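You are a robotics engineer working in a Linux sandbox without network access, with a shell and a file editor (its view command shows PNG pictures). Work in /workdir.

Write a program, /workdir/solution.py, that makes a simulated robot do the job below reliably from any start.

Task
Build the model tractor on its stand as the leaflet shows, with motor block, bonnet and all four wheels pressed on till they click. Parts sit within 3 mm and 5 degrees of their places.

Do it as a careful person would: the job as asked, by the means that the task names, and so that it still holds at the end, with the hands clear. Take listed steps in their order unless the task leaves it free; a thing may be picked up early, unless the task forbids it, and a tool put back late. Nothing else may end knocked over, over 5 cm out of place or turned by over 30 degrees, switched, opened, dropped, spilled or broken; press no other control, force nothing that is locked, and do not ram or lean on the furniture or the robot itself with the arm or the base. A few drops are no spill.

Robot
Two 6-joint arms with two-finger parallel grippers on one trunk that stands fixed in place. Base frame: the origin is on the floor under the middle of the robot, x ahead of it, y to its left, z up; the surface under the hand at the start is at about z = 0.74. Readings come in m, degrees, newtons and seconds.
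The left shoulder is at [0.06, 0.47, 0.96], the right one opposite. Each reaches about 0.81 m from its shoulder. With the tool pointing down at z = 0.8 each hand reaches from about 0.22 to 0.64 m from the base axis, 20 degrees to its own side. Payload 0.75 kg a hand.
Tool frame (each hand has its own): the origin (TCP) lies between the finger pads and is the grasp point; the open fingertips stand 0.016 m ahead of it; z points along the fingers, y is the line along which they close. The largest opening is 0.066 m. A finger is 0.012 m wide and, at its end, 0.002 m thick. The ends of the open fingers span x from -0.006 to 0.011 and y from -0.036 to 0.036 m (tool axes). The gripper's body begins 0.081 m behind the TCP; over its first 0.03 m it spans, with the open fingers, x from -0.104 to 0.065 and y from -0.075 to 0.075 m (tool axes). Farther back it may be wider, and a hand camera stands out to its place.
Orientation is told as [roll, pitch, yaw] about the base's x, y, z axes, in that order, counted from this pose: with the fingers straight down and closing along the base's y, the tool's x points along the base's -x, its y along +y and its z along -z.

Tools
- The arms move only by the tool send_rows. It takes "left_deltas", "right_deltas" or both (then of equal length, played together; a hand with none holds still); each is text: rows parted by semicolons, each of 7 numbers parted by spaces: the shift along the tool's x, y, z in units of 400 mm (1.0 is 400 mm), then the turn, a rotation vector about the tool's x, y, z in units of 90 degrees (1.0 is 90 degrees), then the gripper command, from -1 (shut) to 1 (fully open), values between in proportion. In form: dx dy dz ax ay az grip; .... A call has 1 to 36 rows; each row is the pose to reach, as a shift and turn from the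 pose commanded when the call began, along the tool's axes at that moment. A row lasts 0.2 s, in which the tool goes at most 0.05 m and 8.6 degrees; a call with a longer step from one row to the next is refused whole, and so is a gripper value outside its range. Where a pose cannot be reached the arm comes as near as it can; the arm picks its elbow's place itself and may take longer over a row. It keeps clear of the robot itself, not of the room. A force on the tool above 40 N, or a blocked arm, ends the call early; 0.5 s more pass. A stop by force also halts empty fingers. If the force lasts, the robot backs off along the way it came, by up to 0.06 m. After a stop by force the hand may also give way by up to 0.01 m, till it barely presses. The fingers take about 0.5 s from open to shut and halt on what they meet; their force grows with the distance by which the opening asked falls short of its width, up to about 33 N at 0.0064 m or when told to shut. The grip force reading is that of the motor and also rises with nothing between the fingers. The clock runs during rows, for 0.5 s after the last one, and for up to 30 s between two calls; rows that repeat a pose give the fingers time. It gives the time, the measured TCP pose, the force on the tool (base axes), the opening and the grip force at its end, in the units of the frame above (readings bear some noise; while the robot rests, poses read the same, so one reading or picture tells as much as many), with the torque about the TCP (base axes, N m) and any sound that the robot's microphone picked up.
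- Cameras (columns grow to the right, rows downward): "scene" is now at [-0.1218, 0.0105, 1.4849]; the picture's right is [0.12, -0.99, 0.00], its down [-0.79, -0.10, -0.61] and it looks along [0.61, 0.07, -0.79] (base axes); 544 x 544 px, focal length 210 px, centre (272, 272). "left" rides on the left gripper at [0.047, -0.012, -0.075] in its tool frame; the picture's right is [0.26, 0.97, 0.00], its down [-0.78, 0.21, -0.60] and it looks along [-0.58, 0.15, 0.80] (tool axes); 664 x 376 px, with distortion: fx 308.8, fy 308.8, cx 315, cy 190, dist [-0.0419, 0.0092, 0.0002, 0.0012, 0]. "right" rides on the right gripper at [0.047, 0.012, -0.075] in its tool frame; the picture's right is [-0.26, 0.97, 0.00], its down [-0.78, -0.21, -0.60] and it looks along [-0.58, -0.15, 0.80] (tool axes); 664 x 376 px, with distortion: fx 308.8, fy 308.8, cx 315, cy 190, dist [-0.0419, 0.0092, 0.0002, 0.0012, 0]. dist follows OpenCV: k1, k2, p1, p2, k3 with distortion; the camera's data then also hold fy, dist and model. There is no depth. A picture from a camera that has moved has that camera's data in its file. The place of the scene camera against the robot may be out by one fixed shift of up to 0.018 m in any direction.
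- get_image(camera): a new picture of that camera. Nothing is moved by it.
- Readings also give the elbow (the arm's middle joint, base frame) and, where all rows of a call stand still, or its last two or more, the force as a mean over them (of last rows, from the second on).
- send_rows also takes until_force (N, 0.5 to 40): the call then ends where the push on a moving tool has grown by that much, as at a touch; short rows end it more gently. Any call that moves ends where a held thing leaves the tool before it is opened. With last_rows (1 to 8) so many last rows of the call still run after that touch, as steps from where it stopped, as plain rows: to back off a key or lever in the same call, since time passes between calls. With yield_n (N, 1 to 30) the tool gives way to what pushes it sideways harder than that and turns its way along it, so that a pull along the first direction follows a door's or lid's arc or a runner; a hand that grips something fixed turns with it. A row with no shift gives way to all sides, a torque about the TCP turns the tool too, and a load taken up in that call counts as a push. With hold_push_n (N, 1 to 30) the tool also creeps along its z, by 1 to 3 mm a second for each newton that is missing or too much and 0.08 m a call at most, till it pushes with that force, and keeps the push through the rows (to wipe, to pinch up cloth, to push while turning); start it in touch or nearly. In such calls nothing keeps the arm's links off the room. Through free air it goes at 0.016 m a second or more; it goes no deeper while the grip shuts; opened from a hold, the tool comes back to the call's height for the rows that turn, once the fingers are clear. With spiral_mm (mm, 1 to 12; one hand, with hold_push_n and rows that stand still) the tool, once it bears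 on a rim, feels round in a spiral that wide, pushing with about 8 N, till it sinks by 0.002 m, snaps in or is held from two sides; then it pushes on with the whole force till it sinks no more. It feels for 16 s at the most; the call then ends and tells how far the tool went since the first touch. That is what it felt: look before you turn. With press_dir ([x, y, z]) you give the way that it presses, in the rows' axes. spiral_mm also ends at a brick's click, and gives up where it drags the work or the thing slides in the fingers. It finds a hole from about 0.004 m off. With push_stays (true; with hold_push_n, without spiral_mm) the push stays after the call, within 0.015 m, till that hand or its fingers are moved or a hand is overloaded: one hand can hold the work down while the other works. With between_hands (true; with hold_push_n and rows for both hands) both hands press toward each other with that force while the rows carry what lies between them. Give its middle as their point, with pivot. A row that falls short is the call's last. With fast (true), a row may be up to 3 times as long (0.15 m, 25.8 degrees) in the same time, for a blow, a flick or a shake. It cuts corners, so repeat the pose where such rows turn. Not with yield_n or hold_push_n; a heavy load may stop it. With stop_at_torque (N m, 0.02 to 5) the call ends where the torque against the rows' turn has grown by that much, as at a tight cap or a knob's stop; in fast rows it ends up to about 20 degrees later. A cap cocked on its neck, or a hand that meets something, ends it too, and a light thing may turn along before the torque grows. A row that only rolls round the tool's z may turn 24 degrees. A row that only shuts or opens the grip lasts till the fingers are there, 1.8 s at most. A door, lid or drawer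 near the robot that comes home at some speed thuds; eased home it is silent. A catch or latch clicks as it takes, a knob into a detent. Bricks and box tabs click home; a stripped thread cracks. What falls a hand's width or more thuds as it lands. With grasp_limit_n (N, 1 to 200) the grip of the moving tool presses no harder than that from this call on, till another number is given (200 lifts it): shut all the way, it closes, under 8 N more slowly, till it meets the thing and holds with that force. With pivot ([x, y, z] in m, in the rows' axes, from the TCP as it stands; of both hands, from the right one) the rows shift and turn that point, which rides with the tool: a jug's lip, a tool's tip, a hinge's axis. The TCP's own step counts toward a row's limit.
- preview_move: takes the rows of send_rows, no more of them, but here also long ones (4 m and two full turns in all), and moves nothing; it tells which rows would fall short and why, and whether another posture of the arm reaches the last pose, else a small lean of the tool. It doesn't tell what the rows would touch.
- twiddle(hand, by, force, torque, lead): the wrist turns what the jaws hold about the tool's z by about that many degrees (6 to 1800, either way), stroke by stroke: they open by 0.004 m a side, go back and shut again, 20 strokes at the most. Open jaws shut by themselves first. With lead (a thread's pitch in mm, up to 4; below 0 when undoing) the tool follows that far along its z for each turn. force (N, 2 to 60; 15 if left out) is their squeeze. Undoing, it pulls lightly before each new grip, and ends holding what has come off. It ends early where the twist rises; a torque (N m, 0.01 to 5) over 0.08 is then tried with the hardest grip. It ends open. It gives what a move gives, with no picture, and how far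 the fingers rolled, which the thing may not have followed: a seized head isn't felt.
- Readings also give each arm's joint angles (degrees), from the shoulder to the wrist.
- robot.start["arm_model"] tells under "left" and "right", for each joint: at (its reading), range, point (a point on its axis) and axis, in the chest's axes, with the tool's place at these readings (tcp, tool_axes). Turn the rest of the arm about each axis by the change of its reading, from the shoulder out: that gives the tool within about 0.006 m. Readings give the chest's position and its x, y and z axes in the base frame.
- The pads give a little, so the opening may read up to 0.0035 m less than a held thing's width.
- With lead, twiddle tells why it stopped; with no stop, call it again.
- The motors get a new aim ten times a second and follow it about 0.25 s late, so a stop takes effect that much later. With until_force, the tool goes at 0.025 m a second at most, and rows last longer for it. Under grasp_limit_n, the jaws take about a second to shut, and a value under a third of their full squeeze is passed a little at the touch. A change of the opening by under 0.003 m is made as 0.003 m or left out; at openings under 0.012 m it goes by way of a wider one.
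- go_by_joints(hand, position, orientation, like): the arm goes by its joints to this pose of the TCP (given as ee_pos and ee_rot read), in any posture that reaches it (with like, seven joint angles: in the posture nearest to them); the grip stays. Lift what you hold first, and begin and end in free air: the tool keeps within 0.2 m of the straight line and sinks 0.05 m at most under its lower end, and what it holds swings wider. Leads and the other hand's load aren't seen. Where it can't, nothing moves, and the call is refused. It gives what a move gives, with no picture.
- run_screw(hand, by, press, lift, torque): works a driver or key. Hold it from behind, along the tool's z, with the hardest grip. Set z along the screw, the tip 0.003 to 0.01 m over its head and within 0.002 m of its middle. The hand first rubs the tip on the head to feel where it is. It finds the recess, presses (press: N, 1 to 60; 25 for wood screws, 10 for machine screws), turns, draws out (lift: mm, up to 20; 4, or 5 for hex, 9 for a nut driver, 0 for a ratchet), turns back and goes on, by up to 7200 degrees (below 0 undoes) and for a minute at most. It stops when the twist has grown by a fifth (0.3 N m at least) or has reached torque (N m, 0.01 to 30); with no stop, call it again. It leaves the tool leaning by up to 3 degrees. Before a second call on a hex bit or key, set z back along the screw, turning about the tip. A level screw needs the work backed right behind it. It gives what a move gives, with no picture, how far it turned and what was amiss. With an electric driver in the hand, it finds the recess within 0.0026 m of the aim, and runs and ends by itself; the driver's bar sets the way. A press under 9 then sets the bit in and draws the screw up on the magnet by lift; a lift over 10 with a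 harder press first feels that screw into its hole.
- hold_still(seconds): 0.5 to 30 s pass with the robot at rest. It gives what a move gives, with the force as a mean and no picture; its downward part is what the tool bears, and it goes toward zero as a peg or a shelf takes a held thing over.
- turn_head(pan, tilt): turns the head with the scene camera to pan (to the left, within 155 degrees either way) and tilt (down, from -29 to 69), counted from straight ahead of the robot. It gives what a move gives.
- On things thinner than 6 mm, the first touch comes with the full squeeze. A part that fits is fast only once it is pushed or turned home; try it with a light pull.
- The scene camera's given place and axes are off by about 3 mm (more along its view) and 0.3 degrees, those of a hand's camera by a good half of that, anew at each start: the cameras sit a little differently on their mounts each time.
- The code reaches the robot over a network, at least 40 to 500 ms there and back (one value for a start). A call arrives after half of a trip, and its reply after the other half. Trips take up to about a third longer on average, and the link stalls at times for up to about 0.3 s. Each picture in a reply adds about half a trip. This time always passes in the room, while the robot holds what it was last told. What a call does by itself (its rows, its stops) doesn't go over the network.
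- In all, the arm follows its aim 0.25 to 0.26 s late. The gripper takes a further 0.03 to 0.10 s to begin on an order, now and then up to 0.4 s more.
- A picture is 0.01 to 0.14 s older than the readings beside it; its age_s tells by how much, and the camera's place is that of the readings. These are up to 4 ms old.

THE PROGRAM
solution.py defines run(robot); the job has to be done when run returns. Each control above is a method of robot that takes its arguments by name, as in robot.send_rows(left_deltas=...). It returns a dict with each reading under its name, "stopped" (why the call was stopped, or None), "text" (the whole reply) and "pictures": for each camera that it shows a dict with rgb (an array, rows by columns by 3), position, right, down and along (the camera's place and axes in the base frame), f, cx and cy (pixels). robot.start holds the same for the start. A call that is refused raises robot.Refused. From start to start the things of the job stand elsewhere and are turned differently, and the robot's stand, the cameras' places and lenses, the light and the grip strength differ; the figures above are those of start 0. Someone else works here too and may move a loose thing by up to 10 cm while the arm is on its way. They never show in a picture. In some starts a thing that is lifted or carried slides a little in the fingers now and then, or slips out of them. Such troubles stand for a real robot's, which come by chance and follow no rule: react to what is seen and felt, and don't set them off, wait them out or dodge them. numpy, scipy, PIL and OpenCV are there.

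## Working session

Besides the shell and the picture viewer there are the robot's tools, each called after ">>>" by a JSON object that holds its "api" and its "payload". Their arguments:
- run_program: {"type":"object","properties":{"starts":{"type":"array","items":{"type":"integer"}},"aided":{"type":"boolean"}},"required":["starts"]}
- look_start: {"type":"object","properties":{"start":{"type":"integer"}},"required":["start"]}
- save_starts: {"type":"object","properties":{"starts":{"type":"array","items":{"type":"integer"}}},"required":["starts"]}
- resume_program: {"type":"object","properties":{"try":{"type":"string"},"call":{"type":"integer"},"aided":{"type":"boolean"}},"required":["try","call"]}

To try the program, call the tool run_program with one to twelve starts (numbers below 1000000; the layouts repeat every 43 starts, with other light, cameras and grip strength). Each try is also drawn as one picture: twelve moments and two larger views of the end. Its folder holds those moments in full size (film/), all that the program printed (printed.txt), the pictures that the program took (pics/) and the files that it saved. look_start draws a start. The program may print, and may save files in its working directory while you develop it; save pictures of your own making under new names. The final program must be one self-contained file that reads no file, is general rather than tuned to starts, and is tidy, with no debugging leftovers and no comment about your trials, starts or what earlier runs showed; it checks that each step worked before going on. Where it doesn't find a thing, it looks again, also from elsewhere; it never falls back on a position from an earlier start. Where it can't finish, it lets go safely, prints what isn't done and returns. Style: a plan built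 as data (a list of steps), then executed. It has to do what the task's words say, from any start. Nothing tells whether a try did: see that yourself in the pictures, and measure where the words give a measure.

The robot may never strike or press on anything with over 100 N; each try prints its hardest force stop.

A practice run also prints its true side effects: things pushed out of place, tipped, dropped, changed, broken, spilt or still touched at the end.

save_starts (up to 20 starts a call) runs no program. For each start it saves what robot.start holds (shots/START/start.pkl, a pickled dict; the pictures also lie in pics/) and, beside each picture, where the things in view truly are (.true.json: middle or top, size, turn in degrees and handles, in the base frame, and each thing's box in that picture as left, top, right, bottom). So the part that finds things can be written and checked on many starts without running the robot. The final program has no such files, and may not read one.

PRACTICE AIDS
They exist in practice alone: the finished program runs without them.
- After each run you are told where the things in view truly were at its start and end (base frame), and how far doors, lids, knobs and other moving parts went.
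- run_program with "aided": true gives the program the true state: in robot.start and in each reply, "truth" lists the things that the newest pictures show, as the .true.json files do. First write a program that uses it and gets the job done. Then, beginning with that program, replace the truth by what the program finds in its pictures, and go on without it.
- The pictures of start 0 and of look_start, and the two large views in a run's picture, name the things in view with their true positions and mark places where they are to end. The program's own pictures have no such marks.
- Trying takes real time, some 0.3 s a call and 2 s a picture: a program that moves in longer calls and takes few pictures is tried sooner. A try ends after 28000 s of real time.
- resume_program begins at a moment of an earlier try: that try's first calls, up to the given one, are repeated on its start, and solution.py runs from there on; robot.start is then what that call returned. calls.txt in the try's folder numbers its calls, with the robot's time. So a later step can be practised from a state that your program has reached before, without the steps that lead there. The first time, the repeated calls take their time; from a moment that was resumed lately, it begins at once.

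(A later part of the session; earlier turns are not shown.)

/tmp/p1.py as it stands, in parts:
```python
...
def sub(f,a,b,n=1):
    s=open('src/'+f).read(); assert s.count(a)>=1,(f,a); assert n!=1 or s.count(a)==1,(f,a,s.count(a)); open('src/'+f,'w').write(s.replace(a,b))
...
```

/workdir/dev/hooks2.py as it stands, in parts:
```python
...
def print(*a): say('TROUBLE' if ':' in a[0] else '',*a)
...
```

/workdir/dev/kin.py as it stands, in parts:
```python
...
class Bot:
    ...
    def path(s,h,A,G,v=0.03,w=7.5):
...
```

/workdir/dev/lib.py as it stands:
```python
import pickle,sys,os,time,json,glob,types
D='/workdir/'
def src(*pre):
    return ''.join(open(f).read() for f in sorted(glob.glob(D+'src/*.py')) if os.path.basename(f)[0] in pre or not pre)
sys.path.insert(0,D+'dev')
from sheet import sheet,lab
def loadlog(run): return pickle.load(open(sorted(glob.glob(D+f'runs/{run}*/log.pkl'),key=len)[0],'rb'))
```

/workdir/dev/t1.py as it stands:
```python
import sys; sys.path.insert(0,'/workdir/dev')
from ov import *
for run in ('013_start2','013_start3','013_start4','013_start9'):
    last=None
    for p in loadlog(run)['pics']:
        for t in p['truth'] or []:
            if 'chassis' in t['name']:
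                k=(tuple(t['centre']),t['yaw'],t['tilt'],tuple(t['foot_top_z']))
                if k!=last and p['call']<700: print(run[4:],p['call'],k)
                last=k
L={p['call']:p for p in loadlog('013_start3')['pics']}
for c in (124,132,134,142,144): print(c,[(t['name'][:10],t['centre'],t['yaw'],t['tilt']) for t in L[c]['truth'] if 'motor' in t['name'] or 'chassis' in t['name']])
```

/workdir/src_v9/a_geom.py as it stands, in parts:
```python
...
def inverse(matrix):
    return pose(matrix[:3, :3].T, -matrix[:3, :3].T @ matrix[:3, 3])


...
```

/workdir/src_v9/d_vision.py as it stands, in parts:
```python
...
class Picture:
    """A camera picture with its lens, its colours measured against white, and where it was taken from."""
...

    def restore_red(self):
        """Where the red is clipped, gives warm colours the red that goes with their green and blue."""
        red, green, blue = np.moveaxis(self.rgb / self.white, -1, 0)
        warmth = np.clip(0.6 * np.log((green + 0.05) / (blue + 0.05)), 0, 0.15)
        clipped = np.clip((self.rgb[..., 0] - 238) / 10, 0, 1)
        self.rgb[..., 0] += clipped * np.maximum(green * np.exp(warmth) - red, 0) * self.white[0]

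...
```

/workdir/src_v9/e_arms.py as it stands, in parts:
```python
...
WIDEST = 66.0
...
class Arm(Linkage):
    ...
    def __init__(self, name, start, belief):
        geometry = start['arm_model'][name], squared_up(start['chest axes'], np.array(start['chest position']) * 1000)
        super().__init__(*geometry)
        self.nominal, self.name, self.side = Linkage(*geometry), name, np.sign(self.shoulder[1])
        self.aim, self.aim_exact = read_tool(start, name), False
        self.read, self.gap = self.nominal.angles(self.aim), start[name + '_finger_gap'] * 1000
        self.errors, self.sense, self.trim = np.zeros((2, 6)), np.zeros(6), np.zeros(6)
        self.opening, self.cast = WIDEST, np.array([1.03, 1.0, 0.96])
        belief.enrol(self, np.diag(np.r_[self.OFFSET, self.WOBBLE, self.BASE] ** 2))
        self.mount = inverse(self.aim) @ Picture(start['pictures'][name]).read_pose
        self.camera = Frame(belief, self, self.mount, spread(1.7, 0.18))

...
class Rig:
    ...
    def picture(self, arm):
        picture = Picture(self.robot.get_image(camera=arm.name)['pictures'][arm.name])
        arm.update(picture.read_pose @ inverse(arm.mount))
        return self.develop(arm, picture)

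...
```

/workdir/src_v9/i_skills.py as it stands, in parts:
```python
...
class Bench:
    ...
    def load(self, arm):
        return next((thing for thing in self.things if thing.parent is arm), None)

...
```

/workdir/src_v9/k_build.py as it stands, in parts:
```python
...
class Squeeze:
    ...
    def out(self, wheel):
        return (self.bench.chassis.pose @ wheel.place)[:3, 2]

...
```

```bash
cd /workdir && sed -n 260,484p src/k_build.py
```

```text
    def press(self, bearings):
        """Pushes harder and harder till both wheels have clicked."""
        rests = {bearing.arm: bearing.arm.orders_for([bearing.arm.joints])[-1] for bearing in bearings}
        sags = {bearing.arm: bearing.arm.sag(-self.out(bearing.wheel), bearing.point) for bearing in bearings}
        for newtons in range(6, 31, 3):
            before = self.rig.clicks
            stopped = self.rig.command_together({arm: rests[arm] + newtons * sags[arm] for arm in rests})
            for wheel in [wheel for wheel in self.wheels if not wheel.caught][:self.rig.clicks - before]:
                wheel.caught = True
            if stopped or all(wheel.caught for wheel in self.wheels):
                break
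        if not stopped:
            self.rig.command_together({arm: rests[arm] - 4 * sags[arm] for arm in rests})

    def carry_out(self):
        for bearing in self.best_bearings():
            if bearing.tool is None:
                self.bench.make_room(self.hub(bearing.wheel) + self.out(bearing.wheel) * 60, list(map(self.hub, self.wheels)))
        bearings = self.best_bearings()
        if any(bearing.tool is None for bearing in bearings):
            raise Trouble('the hands cannot reach both hubs')
        for bearing in bearings:
            self.touch(bearing)
        self.press(bearings)
        for bearing in bearings:
            self.bench.move(bearing.arm, [moved(bearing.arm.pose, self.out(bearing.wheel) * 20) @ shift(z=-12)], 8.0)


class Builder(Handler):
    """The steps of the job. built: the place of each part that has been put on, as the part is turned."""

    def __init__(self, robot, kinds):
        super().__init__(robot, kinds)
        self.built = {}

    def take_stock(self):
        for arm in self.arms:
            self.calibrate(arm)
        pictures = self.overview()
        for picture in pictures:
            self.ground.add(picture)
        self.floor, self.far = self.ground.heights(), self.ground.front + 385
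        self.survey(pictures)

    @staticmethod
    def beyond_plate(where, points):
        """How far points of the table lie outside the plate of a stand at this pose."""
        return (abs((points - where[:2, 3]) @ where[:2, :2]) - (105, 62)).max(-1)

    def stand_goal(self):
        """Where the stand should be: clear of the boards and the table's edge, with the awkward places in a hand's reach
        and the middle of the tractor in that of both."""
        stand, nearest = self.chassis, max(342.0, self.ground.front + 72)
        obstacles = np.vstack([CELLS[self.ground.boards], self.space(stand).points[:, :2]])
        awkward = [[shift(90, 0, 80) @ pointing(0, 8, roll) for roll in (0, 180)],
                   *([shift(-61, 27 * side, 90) @ pointing(90 * side, 15) @ shift(*-FINGERTIP)] for side in SIDES)]
        middle = np.array([shift(25, 0, 130) @ pointing(0, lean, roll) for lean in (-15, 0, 15) for roll in (0, 180)])

        def clearance(where):
            return self.beyond_plate(where, obstacles).min(initial=20)

        def cost(step):
            where = moved(stand.pose, step)
            spares = [max(arm.spare(where @ np.array(tools)).max() for arm in self.arms) for tools in awkward]
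            room = min(clearance(moved(stand.pose, step * share)) for share in (0.25, 0.5, 0.75, 1))
            return (sum(1.5 * max(0, 17 - spare) for spare in spares) + 0.3 * max(0, self.ground.front + 85 - where[0, 3])
                    + sum(np.clip(12 - arm.spare(where @ middle).max(), 0, 25) for arm in self.arms)
                    + 0.2 * abs(where[0, 3] - 352) + 0.15 * abs(where[1, 3]) + 0.05 * abs(step[1])
                    + 3 * max(0, min(6, clearance(stand.pose)) - room) + 10 * step.any())

        steps = itertools.product(np.minimum(0, nearest + np.arange(0, 25, 6) - stand.pose[0, 3]), range(-80, 81, 10), [0])
        return moved(stand.pose, min(np.array([(0, 0, 0), *steps]), key=cost))

    def draw_stand(self):
        """Slides the stand over the table to where the hands can work on all of the tractor."""
        stand, goal = self.chassis, self.stand_goal()
        step = (goal - stand.pose)[:3, 3]
        if not step.any():
            return
        planner = self.planner(stand, goal)
        hold = planner.first_pick(stand.pose)
        if hold.arm is None:
            raise Trouble('there is no way to take hold of the stand')
        arm, newtons = hold.arm, 6.0
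        self.ground.clear(self.beyond_plate(stand.pose, CELLS) < 8)
        self.pick(stand, hold)
        for _ in range(30):
            left = (goal - stand.pose)[:3, 3] @ unit(step)
            if left < 10:
                break
            aim = moved(goal @ inverse(stand.local), -unit(step) * max(0.4 * left, left - 22))
            self.drive(arm, [arm.orders_for([arm.angles(aim)])[-1] + arm.sag(unit(step) * newtons + Z * 4, FINGERTIP)], 8.0)
            newtons = np.clip(newtons + 0.25 * (aim - arm.pose)[:3, 3] @ unit(step), 0, 18)
        self.move(arm, [arm.pose], 14.0)
        self.let_go(arm, stand)
        self.refind_chassis(self.arms)
        if apart(stand.pose, goal)[0] > 30:
            raise Trouble('the stand did not follow the hand')

    def watch_chassis(self, arm, picture, *in_front):
        self.chassis.loosen(spread((0.2, 0.2, 0), (0, 0, 0.1)), self.chassis.pose)
        return self.measure(arm, picture.without(in_front), self.chassis, spans=(10, 6, 4, 3, 2, 2), least=0.2)

    def mount(self, part, place):
        """Notes that a part is on its place, or with None that it is not."""
        part.place = place
        fitted = [solid.at(part.place) for part in self.parts if part.place is not None for solid in part.model.solids]
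        self.chassis.model = Model(CHASSIS.model.solids + fitted)

    def pictures_of(self, point, arm):
        """Pictures of a point on the tractor, one after the other, at first from where this hand is."""
        if arm:
            yield arm, self.rig.picture(arm)
        nearer = self.nearer_arm(point)
        for arm, roll in ((nearer, 0), (self.rig.other(nearer), 0), (nearer, 90 * nearer.side)):
            self.park(self.rig.other(arm))
            yield arm, self.look(arm, point, 165, lean=12, roll=roll)

    def sits(self, part, place, arm=None):
        """Whether pictures show a part on its place. If not, the part is left with the pose that they show."""
        shifts = [shift(z=4), shift(z=8)] + [turn(Z, 180)] * (part.kind.turns == 1)
        shifts += [shift(z=4) @ turn(axis, 20) for axis in (X, -X, Y, -Y) if not part.kind.clicks]
        astray, slack = 0, 6.0 if part.kind in WHEELS else 2.5
        for arm, picture in self.pictures_of(apply(self.chassis.pose @ place, part.model.middle), arm):
            where = self.chassis.pose @ place
            part.restart(self.chassis, place, spread((0.5, 0.5, 1.5), 1.5), where)
            if self.watch_chassis(arm, picture, part) and self.measure(
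                    arm, picture, part, [where @ step for step in shifts], least=0.2, others=[self.chassis]):
                offset = inverse(place) @ part.local
                if (np.linalg.norm(offset[:3, 3]) < slack and angle(offset[:3, 2], Z) < 2 * slack
                        and part.kind.alike(offset, np.eye(4), 30)):
                    return True
                astray += 1
                if astray == 2:
                    return False
        part.hand_to(None)
        return False

    def put_on(self, part, place):
        """Puts a loose part on its place, and gives that place as the part has been turned."""
        hold = self.fetch(part, place)
        place = inverse(self.chassis.pose) @ hold.where
        fitting = Fitting(self, part, place)
        try:
            fitting.carry_out()
        except Trouble:
            if part.parent is hold.arm:
                part.shunned.append(hold.grasp)
            if part.parent is hold.arm or np.linalg.norm((part.pose - hold.where)[:2, 3]) > 15:
                raise
        part.caught = fitting.clicked
        self.let_go(hold.arm, part)
        if not part.caught and (not self.sits(part, place, hold.arm) or part.kind in PRESSED_AT_ONCE):
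            raise Trouble(f'the {part.kind.name} does not sit on its place')
        return place

    def install(self, part, place):
        """Puts a part on its place. If that fails, the part is set down to be taken afresh."""
        try:
            self.built[part] = self.put_on(part, place)
        except Trouble:
            part.failures += 1
            with suppress(Trouble):
                if part.parent in self.arms:
                    self.set_aside(part, self.planner(part, self.chassis.pose @ place))
            raise
        self.mount(part, self.built[part])

    def fit(self, kind, place):
        """Takes the nearest loose part of this kind and puts it on its place.
        If it has been tried there in vain, the parts next to that place are checked first."""
        part = min((part for part in self.parts if part.kind is kind and part not in self.built),
                   key=lambda part: np.linalg.norm(part.middle - apply(self.chassis.pose, place[:3, 3])))
        if part.shunned:
            self.check_built(lambda other: apart(other, place)[0] < 45)
        self.install(part, place)

    def press_wheels(self, kind):
        """Presses the pair of wheels of this kind home."""
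        wheels = [part for part in self.parts if part.kind is kind]
        if not all(wheel.caught for wheel in wheels):
            Squeeze(self, wheels).carry_out()
            self.refind_chassis(self.arms[:1])
        if not all(wheel.caught for wheel in wheels):
            raise Trouble('not both wheels have clicked')

    def check_built(self, concerns=lambda place: True):
        """Looks once more at the parts that are not held by a catch, and puts back any that has come off its place."""
        for part, place in list(self.built.items()):
            if not part.kind.clicks and concerns(place):
                self.mount(part, None)
                if part.parent is self.chassis and self.sits(part, place):
                    self.mount(part, place)
                else:
                    self.install(part, place)

    def recover(self):
        """Frees the hands after trouble, and makes sure of the chassis."""
        for arm in self.arms:
            part = self.load(arm)
            if part is self.chassis:
                self.let_go(arm, part)
            elif part:
                self.put(part, part.source)
            self.back_off(arm)
        if self.chassis.found:
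            self.refind_chassis([self.nearer_arm(self.chassis.middle)])

    def carry_out(self, step):
        """True if the step was done, in however many attempts."""
        for _ in range(ATTEMPTS):
            try:
                step.action(self, *step.details)
                return True
            except Trouble as trouble:
                print(f'{step.name}: {trouble}')
                with suppress(Trouble):
                    self.recover()
        return False

    def withdraw(self):
        for arm in self.arms:
            with suppress(Trouble):
                self.park(arm)
```

```bash
cd /workdir && cat /tmp/t2.py; echo ------; cat /tmp/t1.py; echo ------; cat dev/sv.py; echo -----; cat dev/ex.py
```

```text
import glob,cv2,numpy as np,os
rows=[]
for d in sorted(glob.glob('/workdir/shots/*')+glob.glob('/workdir/runs/01[79]_start*'),key=lambda d:d):
    for cam in('left','right'):
        f=d+f'/pics/000_{cam}.png'
        if not os.path.exists(f): continue
        im=cv2.imread(f)[...,::-1].astype(np.float32); px=cv2.blur(im,(5,5))[::4,::4].reshape(-1,3)
        br=px[px.mean(1)>0.7*np.percentile(px.mean(1),90)]; sat=(br.max(1)>250).mean()
        br=br[br.max(1)<252] if (br.max(1)<252).sum()>100 else br
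        w=np.log(br[:,0]/br[:,2]); sel=br[(w>np.percentile(w,10))&(w<np.percentile(w,30))]
        c=np.median(sel/sel[:,1:2],axis=0)
        rows.append((np.log(c[0]),np.log(c[2]),np.percentile(px.mean(1),90),sat,d.split('/')[-1],cam,f))
A=np.array([r[:4] for r in rows]); print(len(A)); print(np.percentile(A,[0,1,5,25,50,75,95,99,100],axis=0).round(2))
o=np.argsort(-np.hypot(A[:,0]-0.03,A[:,1]+0.04))
for i in o[:16]: print(np.round(rows[i][:4],2),rows[i][4:6])
sel=list(o[:12])+list(np.argsort(A[:,2])[:4])+list(np.argsort(-A[:,3])[:4])
ims=[]
for i in sel:
    im=cv2.resize(cv2.imread(rows[i][6])[::-1,::-1],(380,215)); cv2.putText(im,rows[i][4]+rows[i][5],(3,14),0,0.5,(0,255,255),1); ims.append(im)
cv2.imwrite('/workdir/v/m.png',np.vstack([np.hstack(ims[i:i+4]) for i in range(0,20,4)]))
------
import sys
exec(open('/workdir/dev/sv.py').read())
ims=[]
for run,call,true in (('019_start86',78,(509,281,763.5)),('019_start106',81,(621,238,756))):
    b=restore(run,call)
    part=[p for p in b.parts if p.kind is MOTOR][0]
    part.restart(None,moved(part.pose,np.array(true)-part.middle),spread(1,1),part.pose)
    pl=b.planner(part,b.chassis.pose@shift(23.0,0,66.0))
    pl.link_stops()
    r=pl.rough(part.pose,LEEWAY); ok=np.isfinite(r)
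    print(run,'onward before',np.sort(pl.onward[:len(r)][ok])[:10],np.isfinite(pl.onward[:len(r)][ok]).sum())
    mids=np.array([apply(s,MOTOR.model.middle) for s in pl.stops]); print(np.unique(mids[:,:2].round(),axis=0).tolist())
    print([(l[2,:3].round(2).tolist(),round(t)) for l,t in MOTOR.rests])
    P,truth,g,ch=survey_set(run)
    im=mosaic(P)[...,::-1].copy()
    lv=b.ground.level_room()
    im2=cv2.applyColorMap((lv*4).clip(0,255).astype(np.uint8),cv2.COLORMAP_JET)
    for m in mids: 
        c=cell_of(m); cv2.circle(im,(int(c[1]),int(c[0])),3,(0,0,255),-1)
    ims.append(cv2.resize(np.vstack([im[::-1,::-1],im2[::-1,::-1]]),None,fx=2,fy=2))
cv2.imwrite('/workdir/v/m.png',np.hstack(ims))
------
# survey dataset helpers
exec(open('/workdir/dev/wr.py').read())
def survey_set(run):
    L=pics(run); n=None
    for l in open(rundir(run)+'/dev.txt'):
        if '< survey' in l: n=int(l.split('#')[1].split()[0]); break
    ps=[p for p in L if p['call']<=n]; ov=ps[-14:]
    ch=[p for p in ps if any(f[0]=='chassis' for f in p['fits'])][-1]; chassis=ch['pose2']@[f for f in ch['fits'] if f[0]=='chassis'][-1][1]
    truth={}
    for p in ps:
        for t in p['truth'] or []:
            k=NAMES.get(t['name']); c=np.array(t['centre'])*1000
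            if k and k is not CHASSIS and not any(np.linalg.norm(c-x['c'])<25 for x in truth.setdefault(k,[])): truth[k].append(dict(t,c=c))
    P=[]
    for p in ov:
        q=mk(p); q.block(CHASSIS.model.without_plate,chassis); q.block(hand_model(round(p['other'][1])),p['other'][0]); q.call=p['call']; P.append(q)
    g=Ground()
    for q in P: g.add(q)
    return P,truth,g,chassis
RUNS=sorted(os.path.basename(d) for d in glob.glob(D+'runs/01[567]_start*') if os.path.exists(d+'/log.pkl'))
def restore(run,call):
    class U(pickle.Unpickler):
        def persistent_load(s,k): return None if k=='robot' else globals()[k]
        def find_class(s,m,n): return globals()[n] if n in globals() and not m.startswith(('numpy','scipy','builtins','copyreg','functools')) else super().find_class(m,n)
    return U(open(D+f'runs/{run}/ck_{call}.pkl','rb')).load()
def blocked_set(run,skip=('grille','exhaust')):
    P,truth,g,ch=survey_set(run)
    b=restore(run,min(int(f.split('ck_')[1][:-4]) for f in glob.glob(D+f'runs/{run}/ck_*')))
    for part in b.parts:
        if part.found and part.kind.name not in skip:
            for q in P: q.block(part.kind.model,part.pose)
    return P,truth,g,b
def mosaic(P,h=BOARD+8):
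    acc=np.zeros((*CELLS.shape[:2],3),np.float32); n=np.zeros(CELLS.shape[:2],np.float32)
    for q in P:
        px,sh=from_above(q,h); acc+=q.sample(px)/q.white*170*sh[...,None]; n+=sh
    return (acc/(n[...,None]+1e-3)).clip(0,255).astype(np.uint8)
def cached(run):
    ds,truth,front,floor,boards=pickle.load(open(f'/tmp/sv_{run}.pkl','rb')); P=[]
    for d in ds:
        q=Picture.__new__(Picture); q.__dict__.update(d); q.rgb=q.rgb.astype(np.float32); q.blocked=q.blocked.astype(np.float32); P.append(q)
    return P,{KINDS[k]:v for k,v in truth.items()},front,floor
def true_pose(kind,t): return kind.standing(turn(Z,t['yaw']-90),*t['c'][:2],t['c'][2]-kind.model.middle[2])
-----
# exhaust inspections (true and false) with the present model
exec(open('/workdir/dev/sv.py').read())
KN=ARGS[0] if ARGS else 'exhaust'; kind=KINDS[KN]
def cases():
    for d in sorted(glob.glob(D+'runs/01[5679]_start*')+glob.glob(D+'runs/02*_start*')):
        run=os.path.basename(d)
        if not os.path.exists(d+'/log.pkl'): continue
        L=None; first=None; seen=[]
        for l in open(d+'/dev.txt'):
            m=re.match(r' *(\d+) #(\d+) +(.*)',l)
            if not m: continue
            n,t=int(m.group(2)),m.group(3)
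            if t.startswith('ways'): first=n
            m=re.match(r'< inspect (\w+) '+KN+r'@\[(.*?)\].*TRUE\[(.*?)\] tilt(\d+)',t)
            if m and first and n-first<8:
                at=np.array(m.group(2).split(),float); off=np.array(m.group(3).split(),float)
                if any(np.linalg.norm(at-s)<12 for s in seen) and np.linalg.norm(off)>20: continue
                seen.append(at); L=L or pics(run)
                yield run,first,[p for p in L if p['call']<=first][-2:],at,off,int(m.group(4))
T,F=[],[]
for i,(run,call,ps,at,off,tilt) in enumerate(cases()):
    if len(ARGS)>1 and i%2!=int(ARGS[1]): continue
    s=Search([mk(p) for p in ps],kind,at)
    if len(s.pictures)<2: continue
    ways=s.right_way_round(s.refined(s.guesses(5))); w=ways[0]; true=np.linalg.norm(off)<20
    err=at+off-apply(w.pose,kind.model.middle)
    print('T' if true else 'F',run[2:].replace('_start','/'),call,'%.0f/%.2f=%.0f'%(w.score,w.support,w.clarity),*(['second %.2f'%(ways[1].score/w.score if len(ways)>1 else 0),err.round(),'tilt %.0f/%d'%(angle(w.pose[:3,2],Z),tilt)] if true else []))
```

```bash
cd /workdir && cat dev/hooks.py | head -80; echo ------; cat dev/hooks2.py; echo ------; cat dev/x8.py; cat dev/build.py; ls shots | wc -l
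```

```text
# ================================================================ dev hooks
import builtins, pickle, time, os, sys, traceback, copy, glob
np.set_printoptions(precision=2, suppress=True, linewidth=170)
LOG = dict(calls=[], pics=[], fits=[], marks=[], base=0)
_out = open('dev.txt', 'w', buffering=1)
def ncall(): return LOG['base'] + len(LOG['calls'])
def say(*a):
    builtins.print('%4.0f #%d' % (LOG.get('t', 0), ncall()), *[np.round(x, 2) if isinstance(x, float) else x for x in a], file=_out)
class Proxy:
    def __init__(s, r): s.r = r; s.start = r.start; s.Refused = r.Refused; s.truth = {}; s.all_truth = []
    def __getattr__(s, name):
        def call(**kw):
            rep = getattr(s.r, name)(**kw)
            LOG['calls'].append((name, kw, {k: v for k, v in rep.items() if k != 'pictures'}))
            LOG['t'] = rep.get('time_s', LOG.get('t', 0))
            if name != 'get_image': LOG['last'] = LOG['calls'][-1][2]
            if rep.get('truth') is not None: s.truth = rep['truth']; s.all_truth += list(s.truth)
            extra = [l for l in rep['text'].split('\n') if l.strip() and not l.startswith(('left_', 'right_', 'left joints', 'right joints', 'chest', 'time_s', 'head pan', 'stops so far'))]
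            if extra and name != 'get_image': say('   >>', ' | '.join(extra)[:400])
            if name == 'get_image': LOG['pics'].append(dict(pic={k: v for k, v in rep['pictures'][kw['camera']].items() if k != 'rgb'}, cam=kw['camera'], truth=rep.get('truth'), call=ncall(), fits=[]))
            return rep
        return call
_develop = Rig.develop
def develop(self, arm, picture):
    _develop(self, arm, picture)
    if LOG['pics']: LOG['pics'][-1].update(pose=picture.pose, white=picture.white, gap=arm.gap, mount=arm.camera.local, read=arm.read, tool=arm.pose, other=(self.other(arm).pose, self.other(arm).gap))
    picture.number = len(LOG['pics']) - 1
    return picture
Rig.develop = develop
_absorb = Belief.absorb
def absorb(self, viewer, frame, fit):
    exp, cov, _ = self.relation(viewer, frame); name = frame.kind.name if hasattr(frame, 'kind') else 'fingers'
    c = shift(*frame.model.middle) if hasattr(frame, 'model') else np.eye(4)
    d = untwist(inverse(exp @ c) @ fit.in_camera @ c)
    _absorb(self, viewer, frame, fit)
    if not fit.edges: return
    LOG['pics'][-1]['fits'].append((name, fit.in_camera, fit.support)); LOG['pics'][-1]['pose2'] = viewer.pose
    say('  saw', viewer.parent.name[0], name, fit.support, fit.edges, d[:3].round(1), np.degrees(d[3:]).round(1))
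Belief.absorb = absorb
class Pk(pickle.Pickler):
    def persistent_id(s, o):
        if isinstance(o, Proxy): return 'robot'
        if isinstance(o, type) and globals().get(o.__name__) is o and o.__module__ == Rig.__module__: return o.__name__
        if isinstance(o, Kind): return next(k for k, v in globals().items() if v is o)
def checkpoint(state, tag):
    Pk(open(f'ck_{ncall()}.pkl', 'wb')).dump(state); say('CHECKPOINT', tag, ncall())
def restore(robot, run, call):
    class U(pickle.Unpickler):
        def persistent_load(s, k): return robot if k == 'robot' else globals()[k]
    LOG['base'] = call
    return U(open(f'/workdir/runs/{run}/ck_{call}.pkl', 'rb')).load()
def guarded(fn):
    def run(robot):
        t = time.time(); c = time.process_time()
        try: fn(Proxy(robot))
        except Exception: say(traceback.format_exc()); builtins.print('EXC', traceback.format_exc()[-80:])
        finally:
            pickle.dump(LOG, open('log.pkl', 'wb')); say('real', time.time() - t, 'cpu', time.process_time() - c)
    return run
------
NAMES={'grey motor block':MOTOR,'radiator grille':GRILLE,'dash and fuel tank':DASH,'teal bonnet':BONNET,'rear tractor wheel':REAR_WHEEL,'front tractor wheel':FRONT_WHEEL,'front ballast':BALLAST,'brown tractor seat':SEAT,'mudguard':MUDGUARD,'roll bar':ROLL_BAR,'steering wheel':STEERING_WHEEL,'air cleaner':AIR_CLEANER,'exhaust stack':EXHAUST,'tractor chassis on its stand':CHASSIS}
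def brief(x):
    if isinstance(x,Thing): return f'{x.kind.name}@{x.middle.round()} tilt{angle(x.pose[:3,2],Z):.0f} yaw{heading(x.pose):.0f}'
    if isinstance(x,Arm): return x.name
    if isinstance(x,Hold): return f'Hold({x.cost:.0f} {x.arm.name} w{x.grasp.width} tcp{x.tool[:3,3].round()} z{x.tool[:3,2].round(2)} x{x.tool[:3,0].round(1)} inpart z{(inverse(x.where)@x.tool)[:3,2].round(1)} y{(inverse(x.where)@x.tool)[:3,1].round(1)} p{(inverse(x.where)@x.tool)[:3,3].round()})' if x.arm else 'NOHOLD'
    if isinstance(x,(bool,np.bool_,float,int,str)): return str(x)
    if isinstance(x,tuple): return ','.join(map(brief,x))
    return ''
def truth_near(robot,thing):
    ts=[t for t in robot.truth if NAMES.get(t['name']) is thing.kind]
    if not ts: return ''
    t=min(ts,key=lambda t:np.linalg.norm(np.array(t['centre'])*1000-thing.middle))
    return f"TRUE{(np.array(t['centre'])*1000-thing.middle).round()} tilt{t.get('tilt')} yaw{wrap(t.get('yaw',0)-90):.0f}"
def traced(cls,name):
    f=getattr(cls,name)
    def g(self,*a,**k):
        t=time.process_time()
        r=f(self,*a,**k)
        say('<',name,brief(r),*[brief(x)+(' '+truth_near(self.rig.robot,x) if name in('inspect','sits') else '') for x in a if isinstance(x,Thing)],'cpu%.1f'%(time.process_time()-t)); return r
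    setattr(cls,name,g)
for n in('pick','put','inspect','survey','sits','refind_chassis'): traced(Builder,n)
for n in('pick','stop'): traced(Planner,n)
def offs(f):
    o=f.offset; return f'{o[:3,3].round(1)} r{np.degrees(log_rot(o)).round(1)}'
def traced_f(name):
    f=getattr(Fitting,name)
    def g(self,*a,**k):
        r=f(self,*a,**k); rep=LOG['last']
        say('   f.'+name,*a,*k,brief(r),offs(self),'F',np.round(rep[self.arm.name+'_ft_force']),'CLICK' if self.clicked else ''); return r
    setattr(Fitting,name,g)
for n in('watch','witness','push','land','engage','slide_on','press_home'): traced_f(n)
_bp=Fitting.brace_poses
def brace_poses(self):
    for i,t in enumerate(_bp(self)):
        if i%5==0: say('   brace',apply(inverse(self.bench.chassis.pose)@t,FINGERTIP).round(),t[:3,2].round(2))
        yield t
Fitting.brace_poses=brace_poses
_route=Bench.route
def route(self,arm,goal):
    t=time.process_time(); p,s=_route(self,arm,goal); t=time.process_time()-t
    if s>1 or t>3: say('   route',arm.name,goal[:3,3].round(),'legs',None if p is None else len(p),'short',float(s),'cpu %.1f'%t)
    return p,s
Bench.route=route
_travel=Bench.travel
def travel(self,arm,goal):
    try: _travel(self,arm,goal)
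    finally: LOG['marks'].append(('travel',ncall(),arm.name,(arm.pose-goal)[:3,3]))
Bench.travel=travel
_fco=Fitting.carry_out
def fco(self):
    say('  FITTING',self.part.kind.name,self.arm.name,'z',self.tool_at(0)[:3,2].round(2),'x',self.tool_at(0)[:3,0].round(1)); return _fco(self)
Fitting.carry_out=fco
_creep=Bench.creep
def creep(self,arm,goal):
    _creep(self,arm,goal); say('     creep',(apply(arm.pose,FINGERTIP)-apply(goal,FINGERTIP)).round(1),'%.1f'%apart(arm.pose,goal)[1])
Bench.creep=creep
_measure=Bench.measure
def measure(self,arm,picture,thing,*a,**k):
    before=inverse(arm.camera.pose)@thing.pose
    r=_measure(self,arm,picture,thing,*a,**k)
    LOG['pics'][picture.number].setdefault('tried',[]).append((thing.kind.name,before,inverse(arm.camera.pose)@thing.pose,r,[(p.kind.name,p.place) for p in self.parts if p.place is not None] if thing is self.chassis else []))
    if not r: say('  NOT SEEN',arm.name,thing.kind.name)
    return r
Bench.measure=measure
_rwr=Search.right_way_round
def rwr(self,s):
    ways=_rwr(self,s); say('   ways',*['%.0f/%.2f'%(w.score,w.support) for w in ways[:4]]); return ways
Search.right_way_round=rwr
_grip=Rig.grip
def grip(self,arm,o): _grip(self,arm,o); say('     grip',o,'gap',arm.gap,LOG['last'][arm.name+'_finger_force'])
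Rig.grip=grip
_sg=Builder.stand_goal
def sg(self): g=_sg(self); say('stand',self.chassis.pose[:3,3],heading(self.chassis.pose),'->',g[:3,3],'front',self.ground.front); return g
Builder.stand_goal=sg
def print(*a): say('TROUBLE' if ':' in a[0] else '',*a)
_sightings=Builder.sightings
def sightings(self,part,pictures,near=None):
    t=time.process_time(); r=_sightings(self,part,pictures,near)
    say('< sightings',part.kind.name,*['%s %.0f/%.2f'%(apply(x.pose,part.model.middle).round(),x.score,x.support) for x in r[:3]],'cpu%.1f'%(time.process_time()-t)); return r
Builder.sightings=sightings
def quick_sightings(self,part,pictures,near=None):
    taken=[p.middle for p in self.parts if p.found and p is not part and p.place is None]
    pts=[np.array(t['centre'])*1000 for t in self.rig.robot.all_truth[::-1] if NAMES.get(t['name']) is part.kind]
    pts=[p for p in pts if all(np.linalg.norm(p-q)>25 for q in taken) and p[2]<797]
    if not pts or near is not None: return sightings(self,part,pictures,near)
    search=Search(pictures,part.kind,pts[0])
    return [search.refined(search.guesses(2))] if search.pictures else []
class TimeUp(Exception): pass
CAP=2600
_note=Rig.note
def note(self,reply):
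    if reply.get('time_s',0)>CAP: raise TimeUp()
    return _note(self,reply)
Rig.note=note
def dev_run(robot,b=None,first=0,last=99,most=2):
    b=b or Builder(robot,[s.details[0] for s in PLAN if s.action is Builder.fit]); bad=[]
    try:
        for i,step in list(enumerate(PLAN))[first:last]:
            say('=====',i,step.name)
            if step.action is Builder.check_built and bad: break
            if not b.carry_out(step):
                bad.append(step.name); say('FAILED',step.name)
                if i<3 or len(bad)>=most: break
            checkpoint(b,str(i))
        b.withdraw()
    except TimeUp: bad.append('TIME UP')
    say('END',bad); builtins.print('END',bad)
_fr=Bench.feel_round
def feel_round(self,arm,way,point):
    t=LOG['t']; p=apply(arm.pose,point); _fr(self,arm,way,point); say('   feel_round went',(apply(arm.pose,point)-p).round(1),'press',unit(arm.point_motion(point)[0]@arm.sag(way,point)).round(2),'dt %.0f'%(LOG['t']-t))
Bench.feel_round=feel_round
_ct=Rig.command_together
def ct(self,orders,*a):
    r=_ct(self,orders,*a); rep=LOG['last']
    say('   together',*[f"{apply(x.pose,FINGERTIP).round(1)} F{np.round(rep[x.name+'_ft_force'])}" for x in orders],'clicks',self.clicks); return r
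Rig.command_together=ct
_bo=Squeeze.best_bearings
def bo(self):
    r=_bo(self)
    say('   bearings',*[(b.arm.name,round(b.cost),b.opening,None if b.tool is None else b.tool[:3,2].round(1)) for b in r]); self.now=r; LOG['sq']=None; globals()['SQ']=self; return r
Squeeze.best_bearings=bo
def ct(self,orders,*a):
    r=_ct(self,orders,*a); rep=LOG['last']
    say('   together',*[f"{((apply(b.arm.pose,b.point)-SQ.hub(b.wheel))@SQ.bench.chassis.pose[:3,:3]).round(1)} F{np.round(rep[b.arm.name+'_ft_force'])}" for b in SQ.now],'clicks',self.clicks); return r
Rig.command_together=ct
traced(Builder,'make_room')
------
CAP=3100
run=guarded(dev_run)
import sys; sys.path.insert(0,'/workdir/dev')
from lib import *
s=src()
if len(sys.argv)>1:
    s+=open(D+'dev/hooks.py').read()+'\n'+''.join(open(D+'dev/'+f).read()+'\n' for f in sys.argv[1:])
open(D+'solution.py','w').write(s); compile(s,'solution.py','exec'); print('built',s.count('\n'),'lines')
103
```

```bash
cd /workdir && export OMP_NUM_THREADS=1 OPENBLAS_NUM_THREADS=1 && cat > /tmp/t5.py <<'E'
import glob,cv2,numpy as np,os,pickle
def est(im):
    rgb=cv2.blur(im,(5,5))[::4,::4].reshape(-1,3)
    bright=rgb[rgb.mean(1)>0.7*np.percentile(rgb.mean(1),90)]
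    bright=bright[bright.max(1)<max(252,np.percentile(bright.max(1),2)+.01)]
    order=np.argsort(bright[:,0]/bright[:,2]); sel=bright[order[len(order)//10:len(order)*3//10]]
    return np.median(sel/sel[:,1:2],axis=0)
for d in sorted(glob.glob('/workdir/runs/01[5679]_start*')):
    if not os.path.exists(d+'/log.pkl'): continue
    L=pickle.load(open(d+'/log.pkl','rb')); out=[]
    for cam in('left','right'):
        f=d+f'/pics/000_{cam}.png'
        im=cv2.imread(f)[...,::-1].astype(np.float32); e=est(im)
        ws=np.array([p['white']/p['white'][1] for p in L['pics'] if p['cam']==cam and 'white' in p])
        if len(ws)<10: continue
        w=np.median(ws[5:],axis=0)
        out.append(f"{cam[0]} est {np.log(e[[0,2]]).round(2)} adapted {np.log(w[[0,2]]).round(2)} diff {np.log(e/w)[[0,2]].round(2)}")
    print(os.path.basename(d),*out)
E
python3 /tmp/t5.py
```

```text
015_start0 l est [ 0.01 -0.  ] adapted [ 0.02 -0.02] diff [-0.01  0.02] r est [-0.   -0.02] adapted [-0.   -0.02] diff [-0.  0.]
015_start12 l est [-0.03  0.  ] adapted [-0.02 -0.01] diff [-0.01  0.02] r est [ 0.06 -0.07] adapted [ 0.06 -0.06] diff [-0. -0.]
015_start19 l est [ 0.02 -0.04] adapted [ 0.03 -0.06] diff [-0.01  0.02] r est [ 0.02 -0.1 ] adapted [ 0.02 -0.1 ] diff [-0. -0.]
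015_start26 l est [ 0.03 -0.07] adapted [ 0.03 -0.07] diff [0. 0.] r est [ 0.01 -0.09] adapted [ 0.01 -0.08] diff [ 0.   -0.01]
015_start28 l est [ 0.02 -0.06] adapted [ 0.02 -0.08] diff [-0.    0.02] r est [-0.01 -0.04] adapted [-0.01 -0.04] diff [ 0. -0.]
015_start3 l est [ 0.03 -0.05] adapted [ 0.03 -0.05] diff [ 0. -0.] r est [ 0.02 -0.03] adapted [ 0.03 -0.05] diff [-0.01  0.01]
015_start33 l est [-0.02  0.03] adapted [ 0.01 -0.01] diff [-0.03  0.05] r est [ 0.03 -0.03] adapted [ 0.04 -0.03] diff [-0. -0.]
015_start36 l est [ 0.03 -0.03] adapted [ 0.03 -0.04] diff [-0.    0.01] r est [-0.02 -0.03] adapted [-0.02 -0.03] diff [-0. -0.]
015_start38 l est [-0.1   0.06] adapted [-0.08  0.03] diff [-0.02  0.03] r est [-0.01 -0.  ] adapted [-0.   -0.01] diff [-0.01  0.01]
015_start4 l est [0.01 0.02] adapted [ 0.03 -0.02] diff [-0.02  0.04] r est [-0.05  0.04] adapted [-0.06  0.04] diff [ 0. -0.]
015_start5 l est [-0.02 -0.01] adapted [-0.01 -0.03] diff [-0.    0.02] r est [ 0.02 -0.05] adapted [ 0.02 -0.05] diff [ 0. -0.]
015_start9 l est [ 0.02 -0.03] adapted [ 0.02 -0.04] diff [-0.    0.01] r est [-0.01 -0.03] adapted [-0.01 -0.02] diff [ 0.   -0.01]
016_start0 l est [ 0.01 -0.  ] adapted [ 0.02 -0.02] diff [-0.01  0.02] r est [-0.   -0.02] adapted [ 0.   -0.02] diff [-0. -0.]
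016_start12 l est [-0.03  0.  ] adapted [-0.02 -0.01] diff [-0.01  0.02] r est [ 0.06 -0.07] adapted [ 0.06 -0.06] diff [-0.   -0.01]
016_start14 l est [ 0.03 -0.01] adapted [ 0.03 -0.03] diff [-0.    0.02] r est [ 0.04 -0.04] adapted [ 0.04 -0.03] diff [-0. -0.]
016_start19 l est [ 0.02 -0.04] adapted [ 0.03 -0.06] diff [-0.01  0.03] r est [ 0.02 -0.1 ] adapted [ 0.02 -0.09] diff [-0.   -0.01]
016_start2 l est [ 0.04 -0.08] adapted [ 0.05 -0.09] diff [-0.01  0.01] r est [ 0.04 -0.08] adapted [ 0.04 -0.07] diff [ 0.   -0.01]
016_start26 l est [ 0.03 -0.07] adapted [ 0.03 -0.08] diff [-0.  0.] r est [ 0.01 -0.09] adapted [ 0.01 -0.08] diff [ 0.   -0.01]
016_start3 l est [ 0.03 -0.05] adapted [ 0.03 -0.05] diff [ 0. -0.] r est [ 0.02 -0.03] adapted [ 0.03 -0.04] diff [-0.01  0.01]
016_start33 l est [-0.02  0.03] adapted [-0.01  0.02] diff [-0.01  0.01] r est [ 0.03 -0.03] adapted [ 0.04 -0.03] diff [-0. -0.]
016_start5 l est [-0.02 -0.01] adapted [-0.01 -0.03] diff [-0.    0.02] r est [ 0.02 -0.05] adapted [ 0.02 -0.04] diff [ 0.   -0.01]
016_start7 l est [ 0.06 -0.06] adapted [ 0.06 -0.07] diff [-0.    0.01] r est [ 0.02 -0.07] adapted [ 0.01 -0.06] diff [ 0.   -0.01]
016_start8 l est [ 0.04 -0.04] adapted [ 0.04 -0.05] diff [0. 0.] r est [ 0.02 -0.04] adapted [ 0.02 -0.03] diff [ 0.   -0.01]
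016_start9 l est [ 0.02 -0.03] adapted [ 0.02 -0.04] diff [-0.    0.02] r est [-0.01 -0.03] adapted [-0.01 -0.02] diff [ 0.   -0.01]
017_start44 l est [ 0.01 -0.02] adapted [ 0.02 -0.03] diff [-0.01  0.01] r est [-0.04 -0.02] adapted [-0.04 -0.01] diff [ 0.   -0.01]
017_start49 l est [ 0.01 -0.01] adapted [ 0.02 -0.03] diff [-0.01  0.02] r est [ 0.04 -0.05] adapted [ 0.04 -0.05] diff [-0.  0.]
017_start53 l est [ 0.01 -0.02] adapted [ 0.01 -0.03] diff [-0.    0.01] r est [ 0.03 -0.06] adapted [ 0.03 -0.05] diff [ 0.   -0.01]
017_start54 l est [ 0.02 -0.03] adapted [ 0.02 -0.04] diff [-0.    0.01] r est [ 0.03 -0.04] adapted [ 0.03 -0.03] diff [ 0.   -0.01]
017_start56 l est [-0.02  0.  ] adapted [ 0.   -0.03] diff [-0.02  0.03] r est [-0.02 -0.03] adapted [-0.01 -0.04] diff [-0.01  0.01]
017_start58 l est [-0.01  0.02] adapted [ 0.01 -0.  ] diff [-0.01  0.02] r est [ 0.03 -0.04] adapted [ 0.04 -0.05] diff [-0.01  0.01]
017_start60 l est [-0.01 -0.01] adapted [-0.01 -0.02] diff [-0.    0.01] r est [-0.01 -0.05] adapted [-0.01 -0.05] diff [ 0.   -0.01]
017_start61 l est [-0.03 -0.03] adapted [-0.03 -0.05] diff [-0.    0.01] r est [-0.05 -0.03] adapted [-0.05 -0.02] diff [ 0.   -0.01]
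017_start64 l est [ 0.03 -0.05] adapted [ 0.03 -0.05] diff [-0.  0.] r est [ 0.03 -0.03] adapted [ 0.03 -0.03] diff [ 0.   -0.01]
017_start67 l est [ 0.01 -0.08] adapted [ 0.01 -0.08] diff [0. 0.] r est [ 0.01 -0.08] adapted [ 0.01 -0.08] diff [-0. -0.]
017_start73 l est [-0.01 -0.03] adapted [-0.01 -0.04] diff [-0.    0.01] r est [ 0.02 -0.06] adapted [ 0.02 -0.05] diff [ 0.   -0.01]
017_start82 l est [ 0.05 -0.08] adapted [ 0.05 -0.08] diff [0. 0.] r est [-0.02 -0.06] adapted [-0.02 -0.07] diff [-0.    0.01]
019_start100 l est [-0.02 -0.12] adapted [-0.01 -0.14] diff [-0.02  0.02] r est [-0.05  0.01] adapted [-0.04 -0.  ] diff [-0.01  0.01]
019_start106 l est [ 0.04 -0.05] adapted [ 0.04 -0.05] diff [-0.    0.01] r est [ 0.03 -0.06] adapted [ 0.03 -0.05] diff [ 0.01 -0.01]
019_start108 l est [ 0.03 -0.02] adapted [ 0.03 -0.04] diff [-0.01  0.02] r est [-0.   -0.01] adapted [-0.   -0.01] diff [ 0. -0.]
019_start112 l est [ 0.02 -0.09] adapted [ 0.01 -0.09] diff [ 0. -0.] r est [ 0.02 -0.08] adapted [ 0.02 -0.07] diff [ 0.   -0.01]
019_start119 l est [ 0.05 -0.07] adapted [ 0.05 -0.07] diff [-0.  0.] r est [ 0.04 -0.06] adapted [ 0.04 -0.05] diff [ 0.   -0.01]
019_start121 l est [-0.   -0.04] adapted [ 0.01 -0.07] diff [-0.01  0.03] r est [-0.   -0.04] adapted [-0.   -0.04] diff [-0. -0.]
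019_start123 l est [-0.03 -0.04] adapted [-0.02 -0.06] diff [-0.01  0.02] r est [ 0.01 -0.1 ] adapted [ 0.01 -0.1 ] diff [-0. -0.]
019_start86 l est [-0.02 -0.02] adapted [-0.02 -0.03] diff [0.   0.01] r est [ 0.02 -0.06] adapted [ 0.02 -0.06] diff [-0.  0.]
019_start91 l est [-0.04 -0.  ] adapted [-0.03 -0.02] diff [-0.01  0.02] r est [-0.02 -0.03] adapted [-0.02 -0.03] diff [-0. -0.]
019_start93 l est [-0.56  0.25] adapted [ 0.03 -0.04] diff [-0.59  0.29]
019_start94 l est [-0.02  0.04] adapted [-0.    0.01] diff [-0.02  0.02] r est [-0.02  0.01] adapted [-0.01  0.01] diff [-0.  0.]
019_start98 l est [ 0.05 -0.05] adapted [ 0.05 -0.06] diff [-0.01  0.01] r est [ 0.02 -0.08] adapted [ 0.01 -0.07] diff [ 0.   -0.01]
```

```bash
cd /workdir && export OMP_NUM_THREADS=1 OPENBLAS_NUM_THREADS=1 && cat > /tmp/e1.py <<'E'
exec(open('/tmp/p1.py').read())
sub('d_vision.py','''    def restore_red(self):''','''    def colour_cast(self):
        """The camera's own tint, from a picture of the table: the least warm of its bright pixels are the table's white."""
        rgb = cv2.blur(self.rgb, (5, 5))[::4, ::4].reshape(-1, 3)
        bright = rgb[rgb.mean(1) > 0.7 * np.percentile(rgb.mean(1), 90)]
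        bright = bright[bright.max(1) <= max(252, np.percentile(bright.max(1), 2))]
        table = bright[np.argsort(bright[:, 0] / bright[:, 2])[len(bright) // 10:len(bright) * 3 // 10]]
        return np.median(table / table[:, 1:2], axis=0)

    def restore_red(self):''')
sub('e_arms.py','''        self.opening, self.cast = WIDEST, np.array([1.03, 1.0, 0.96])
''','''        picture = Picture(start['pictures'][name])
        self.opening, self.cast = WIDEST, picture.colour_cast()
''')
sub('e_arms.py',"inverse(self.aim) @ Picture(start['pictures'][name]).read_pose","inverse(self.aim) @ picture.read_pose")
E
python3 /tmp/e1.py; cat dev/wr.py; ls runs/019_start93/pics | head -30; cat runs/019_start93/dev.txt | head -20
```

```text
# helpers: inspections of a run, with their pictures
import sys,re; ARGS=sys.argv[1:]; sys.argv=['x']
exec(open('/workdir/dev/ov.py').read().split("if __name__")[0])
exec('NAMES='+open('/workdir/dev/hooks2.py').read().split('\n')[0].split('=',1)[1])
def inspections(run):
    L=pics(run); out=[]; first=None
    for l in open(rundir(run)+'/dev.txt'):
        m=re.match(r' *(\d+) #(\d+) +(.*)',l)
        if not m: continue
        n,t=int(m.group(2)),m.group(3)
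        if t.startswith('ways'): first=n
        if t.startswith('< inspect True'):
            kind=KINDS[t[15:].split('@')[0]]; ps=[p for p in L if p['call']<=first][-2:]; more=[p for p in L if first<p['call']<=n]
            last=(more or ps)[-1]; fit=[f for f in last['fits'] if f[0]==kind.name]
            if not fit: continue
            where=last['pose2']@fit[0][1]; mid=apply(where,kind.model.middle)
            tr=[t for p in ps+more for t in p['truth'] or [] if NAMES.get(t['name']) is kind]
            if not tr: continue
            tr=min(tr,key=lambda t:np.linalg.norm(np.array(t['centre'])*1000-mid))
            out.append(dict(run=run,call=n,kind=kind,ps=ps,more=more,where=where,truth=tr))
    return out
000_left.json
000_left.png
000_right.json
000_right.png
000_scene.json
000_scene.png
006_left.json
006_left.png
008_left.json
008_left.png
011_left.json
011_left.png
014_left.json
014_left.png
016_left.json
016_left.png
019_left.json
019_left.png
021_left.json
021_left.png
024_left.json
024_left.png
026_left.json
026_left.png
029_left.json
029_left.png
031_left.json
031_left.png
034_left.json
034_left.png
   0 #0 ===== 0 find the chassis and the parts
   7 #5   saw l fingers 0.1 358 [ 3.4 -0.8 -3.7] [-0.  0.  0.]
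  10 #7   saw l fingers 0.09 361 [ 0.   0.  -0.2] [-0. -0. -0.]
  13 #9   saw l fingers 0.1 359 [ 0.   0.  -0.1] [-0.  0.  0.]
  16 #11   saw l fingers 0.09 359 [ 0. -0. -0.] [-0. -0.  0.]
  19 #13   saw l fingers 0.1 359 [-0. -0. -0.] [-0.  0. -0.]
  19 #13 TROUBLE find the chassis and the parts: the chassis is not to be seen
  21 #15   saw l fingers 0.1 359 [ 0.  0. -0.] [-0.  0.  0.]
  24 #17   saw l fingers 0.09 359 [-0.  0. -0.] [-0.  0. -0.]
  27 #19   saw l fingers 0.1 359 [ 0.  0. -0.] [0. 0. 0.]
  30 #21   saw l fingers 0.09 359 [ 0.  0. -0.] [-0. -0. -0.]
  33 #23   saw l fingers 0.1 359 [-0. -0.  0.] [0. 0. 0.]
  33 #23 TROUBLE find the chassis and the parts: the chassis is not to be seen
  35 #25   saw l fingers 0.1 359 [ 0. -0. -0.] [-0.  0.  0.]
  38 #27   saw l fingers 0.09 359 [-0.  0. -0.] [-0.  0. -0.]
  41 #29   saw l fingers 0.1 359 [ 0.  0. -0.] [0. 0. 0.]
  44 #31   saw l fingers 0.09 359 [ 0.  0. -0.] [ 0. -0.  0.]
  47 #33   saw l fingers 0.1 359 [-0. -0.  0.] [0. 0. 0.]
  47 #33 TROUBLE find the chassis and the parts: the chassis is not to be seen
  49 #35   saw l fingers 0.1 359 [0. 0. 0.] [-0.  0.  0.]
```

```bash
cd /workdir && export OMP_NUM_THREADS=1 OPENBLAS_NUM_THREADS=1 && cat dev/ov.py | head -40; cat > /tmp/t6.py <<'E'
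exec(open('/workdir/dev/sv.py').read())
import json
d=D+'runs/019_start93/pics/'
def load(n):
    j=json.load(open(d+n+'.json')); j['rgb']=cv2.imread(d+n+'.png')[...,::-1]; return Picture(j)
p0=load('000_left'); c=p0.colour_cast(); print(c)
ims=[]
for n in('000_left','006_left','008_left','011_left'):
    p=load(n); print(n,np.percentile(p.rgb.reshape(-1,3),[10,50,90,99],axis=0).round().tolist())
    ims.append(np.hstack([p.rgb,(p.rgb/c).clip(0,255)]).astype(np.uint8)[::2,::2])
cv2.imwrite(D+'v/m.png',np.hstack([np.vstack(ims[:2]),np.vstack(ims[2:])])[...,::-1])
E
python3 /tmp/t6.py
```

```text
# ov.py RUN 'calls' cols width [raw]
import sys; sys.path.insert(0,'/workdir/dev')
from lib import *
exec(src()); np.set_printoptions(precision=1,suppress=True,linewidth=170)
KINDS={k.name:k for k in [CHASSIS,*EASIEST_FIRST]}
def rundir(run): return glob.glob(D+f'runs/{run}')[0]
def pics(run):
    L=loadlog(run)['pics']; fs=sorted((f for f in glob.glob(rundir(run)+'/pics/*.png') if not os.path.basename(f).startswith('000') and 'scene' not in f),key=lambda f:int(os.path.basename(f).split('_')[0]))
    for p,f in zip(L,fs[-len(L):]): p['file']=f
    return L
def mk(p):
    f=p['file']
    P=Picture(dict(p['pic'],rgb=cv2.imread(f)[...,::-1].copy())); P.pose=p.get('pose2',p['pose']); P.white=p['white']; P.block(finger_model(round(p['gap'],1)),P.pose@inverse(p['mount'])); P.truth=p["truth"]; P.restore_red(); return P
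def model_of(name,fitted):
    m=KINDS[name].model
    return Model(m.solids+[s.at(pl) for n,pl in fitted for s in KINDS[n].model.solids]) if fitted else m
def overlay(P,items,k=2):
    im=cv2.resize((255*(P.rgb[...,::-1].clip(0,255)/255)**.7).astype(np.uint8),None,fx=k,fy=k,interpolation=cv2.INTER_CUBIC)
    for model,inc,col in items:
        e=visible_edges(P,model,inc,spacing=3.5)
        for q in P.project(apply(inc,e.points)): cv2.circle(im,tuple(np.rint(((q+.5)*k-.5)*8).astype(int).tolist()),8,col,-1,cv2.LINE_AA,3)
    return im
if __name__=='__main__':
    run=sys.argv[1]; L={p['call']:p for p in pics(run)}; ims=[]
    for c in eval(sys.argv[2]):
        if c not in L: continue
        p=L[c]; P=mk(p)
        items=[] if len(sys.argv)>5 else [(model_of(n,f),after,((0,255,0) if n=='chassis' else (255,0,255)) if r else (0,0,255)) for n,before,after,r,f in p.get('tried',[])]
        ims.append(lab(overlay(P,items)[::-1,::-1].copy(),f"{c} {p['cam']}"))
    sheet(ims,int(sys.argv[3]),int(sys.argv[4]))
[0.6 1.  1.3]
000_left [[6.0, 18.0, 26.0], [81.0, 143.0, 170.0], [138.0, 223.0, 255.0], [150.0, 237.0, 255.0]]
006_left [[7.0, 20.0, 27.0], [88.0, 149.0, 177.0], [141.0, 223.0, 255.0], [150.0, 237.0, 255.0]]
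008_left [[6.0, 18.0, 25.0], [92.0, 154.0, 182.0], [147.0, 230.0, 255.0], [157.0, 245.0, 255.0]]
011_left [[10.0, 25.0, 33.0], [86.0, 151.0, 187.0], [162.0, 254.0, 255.0], [172.0, 255.0, 255.0]]
```

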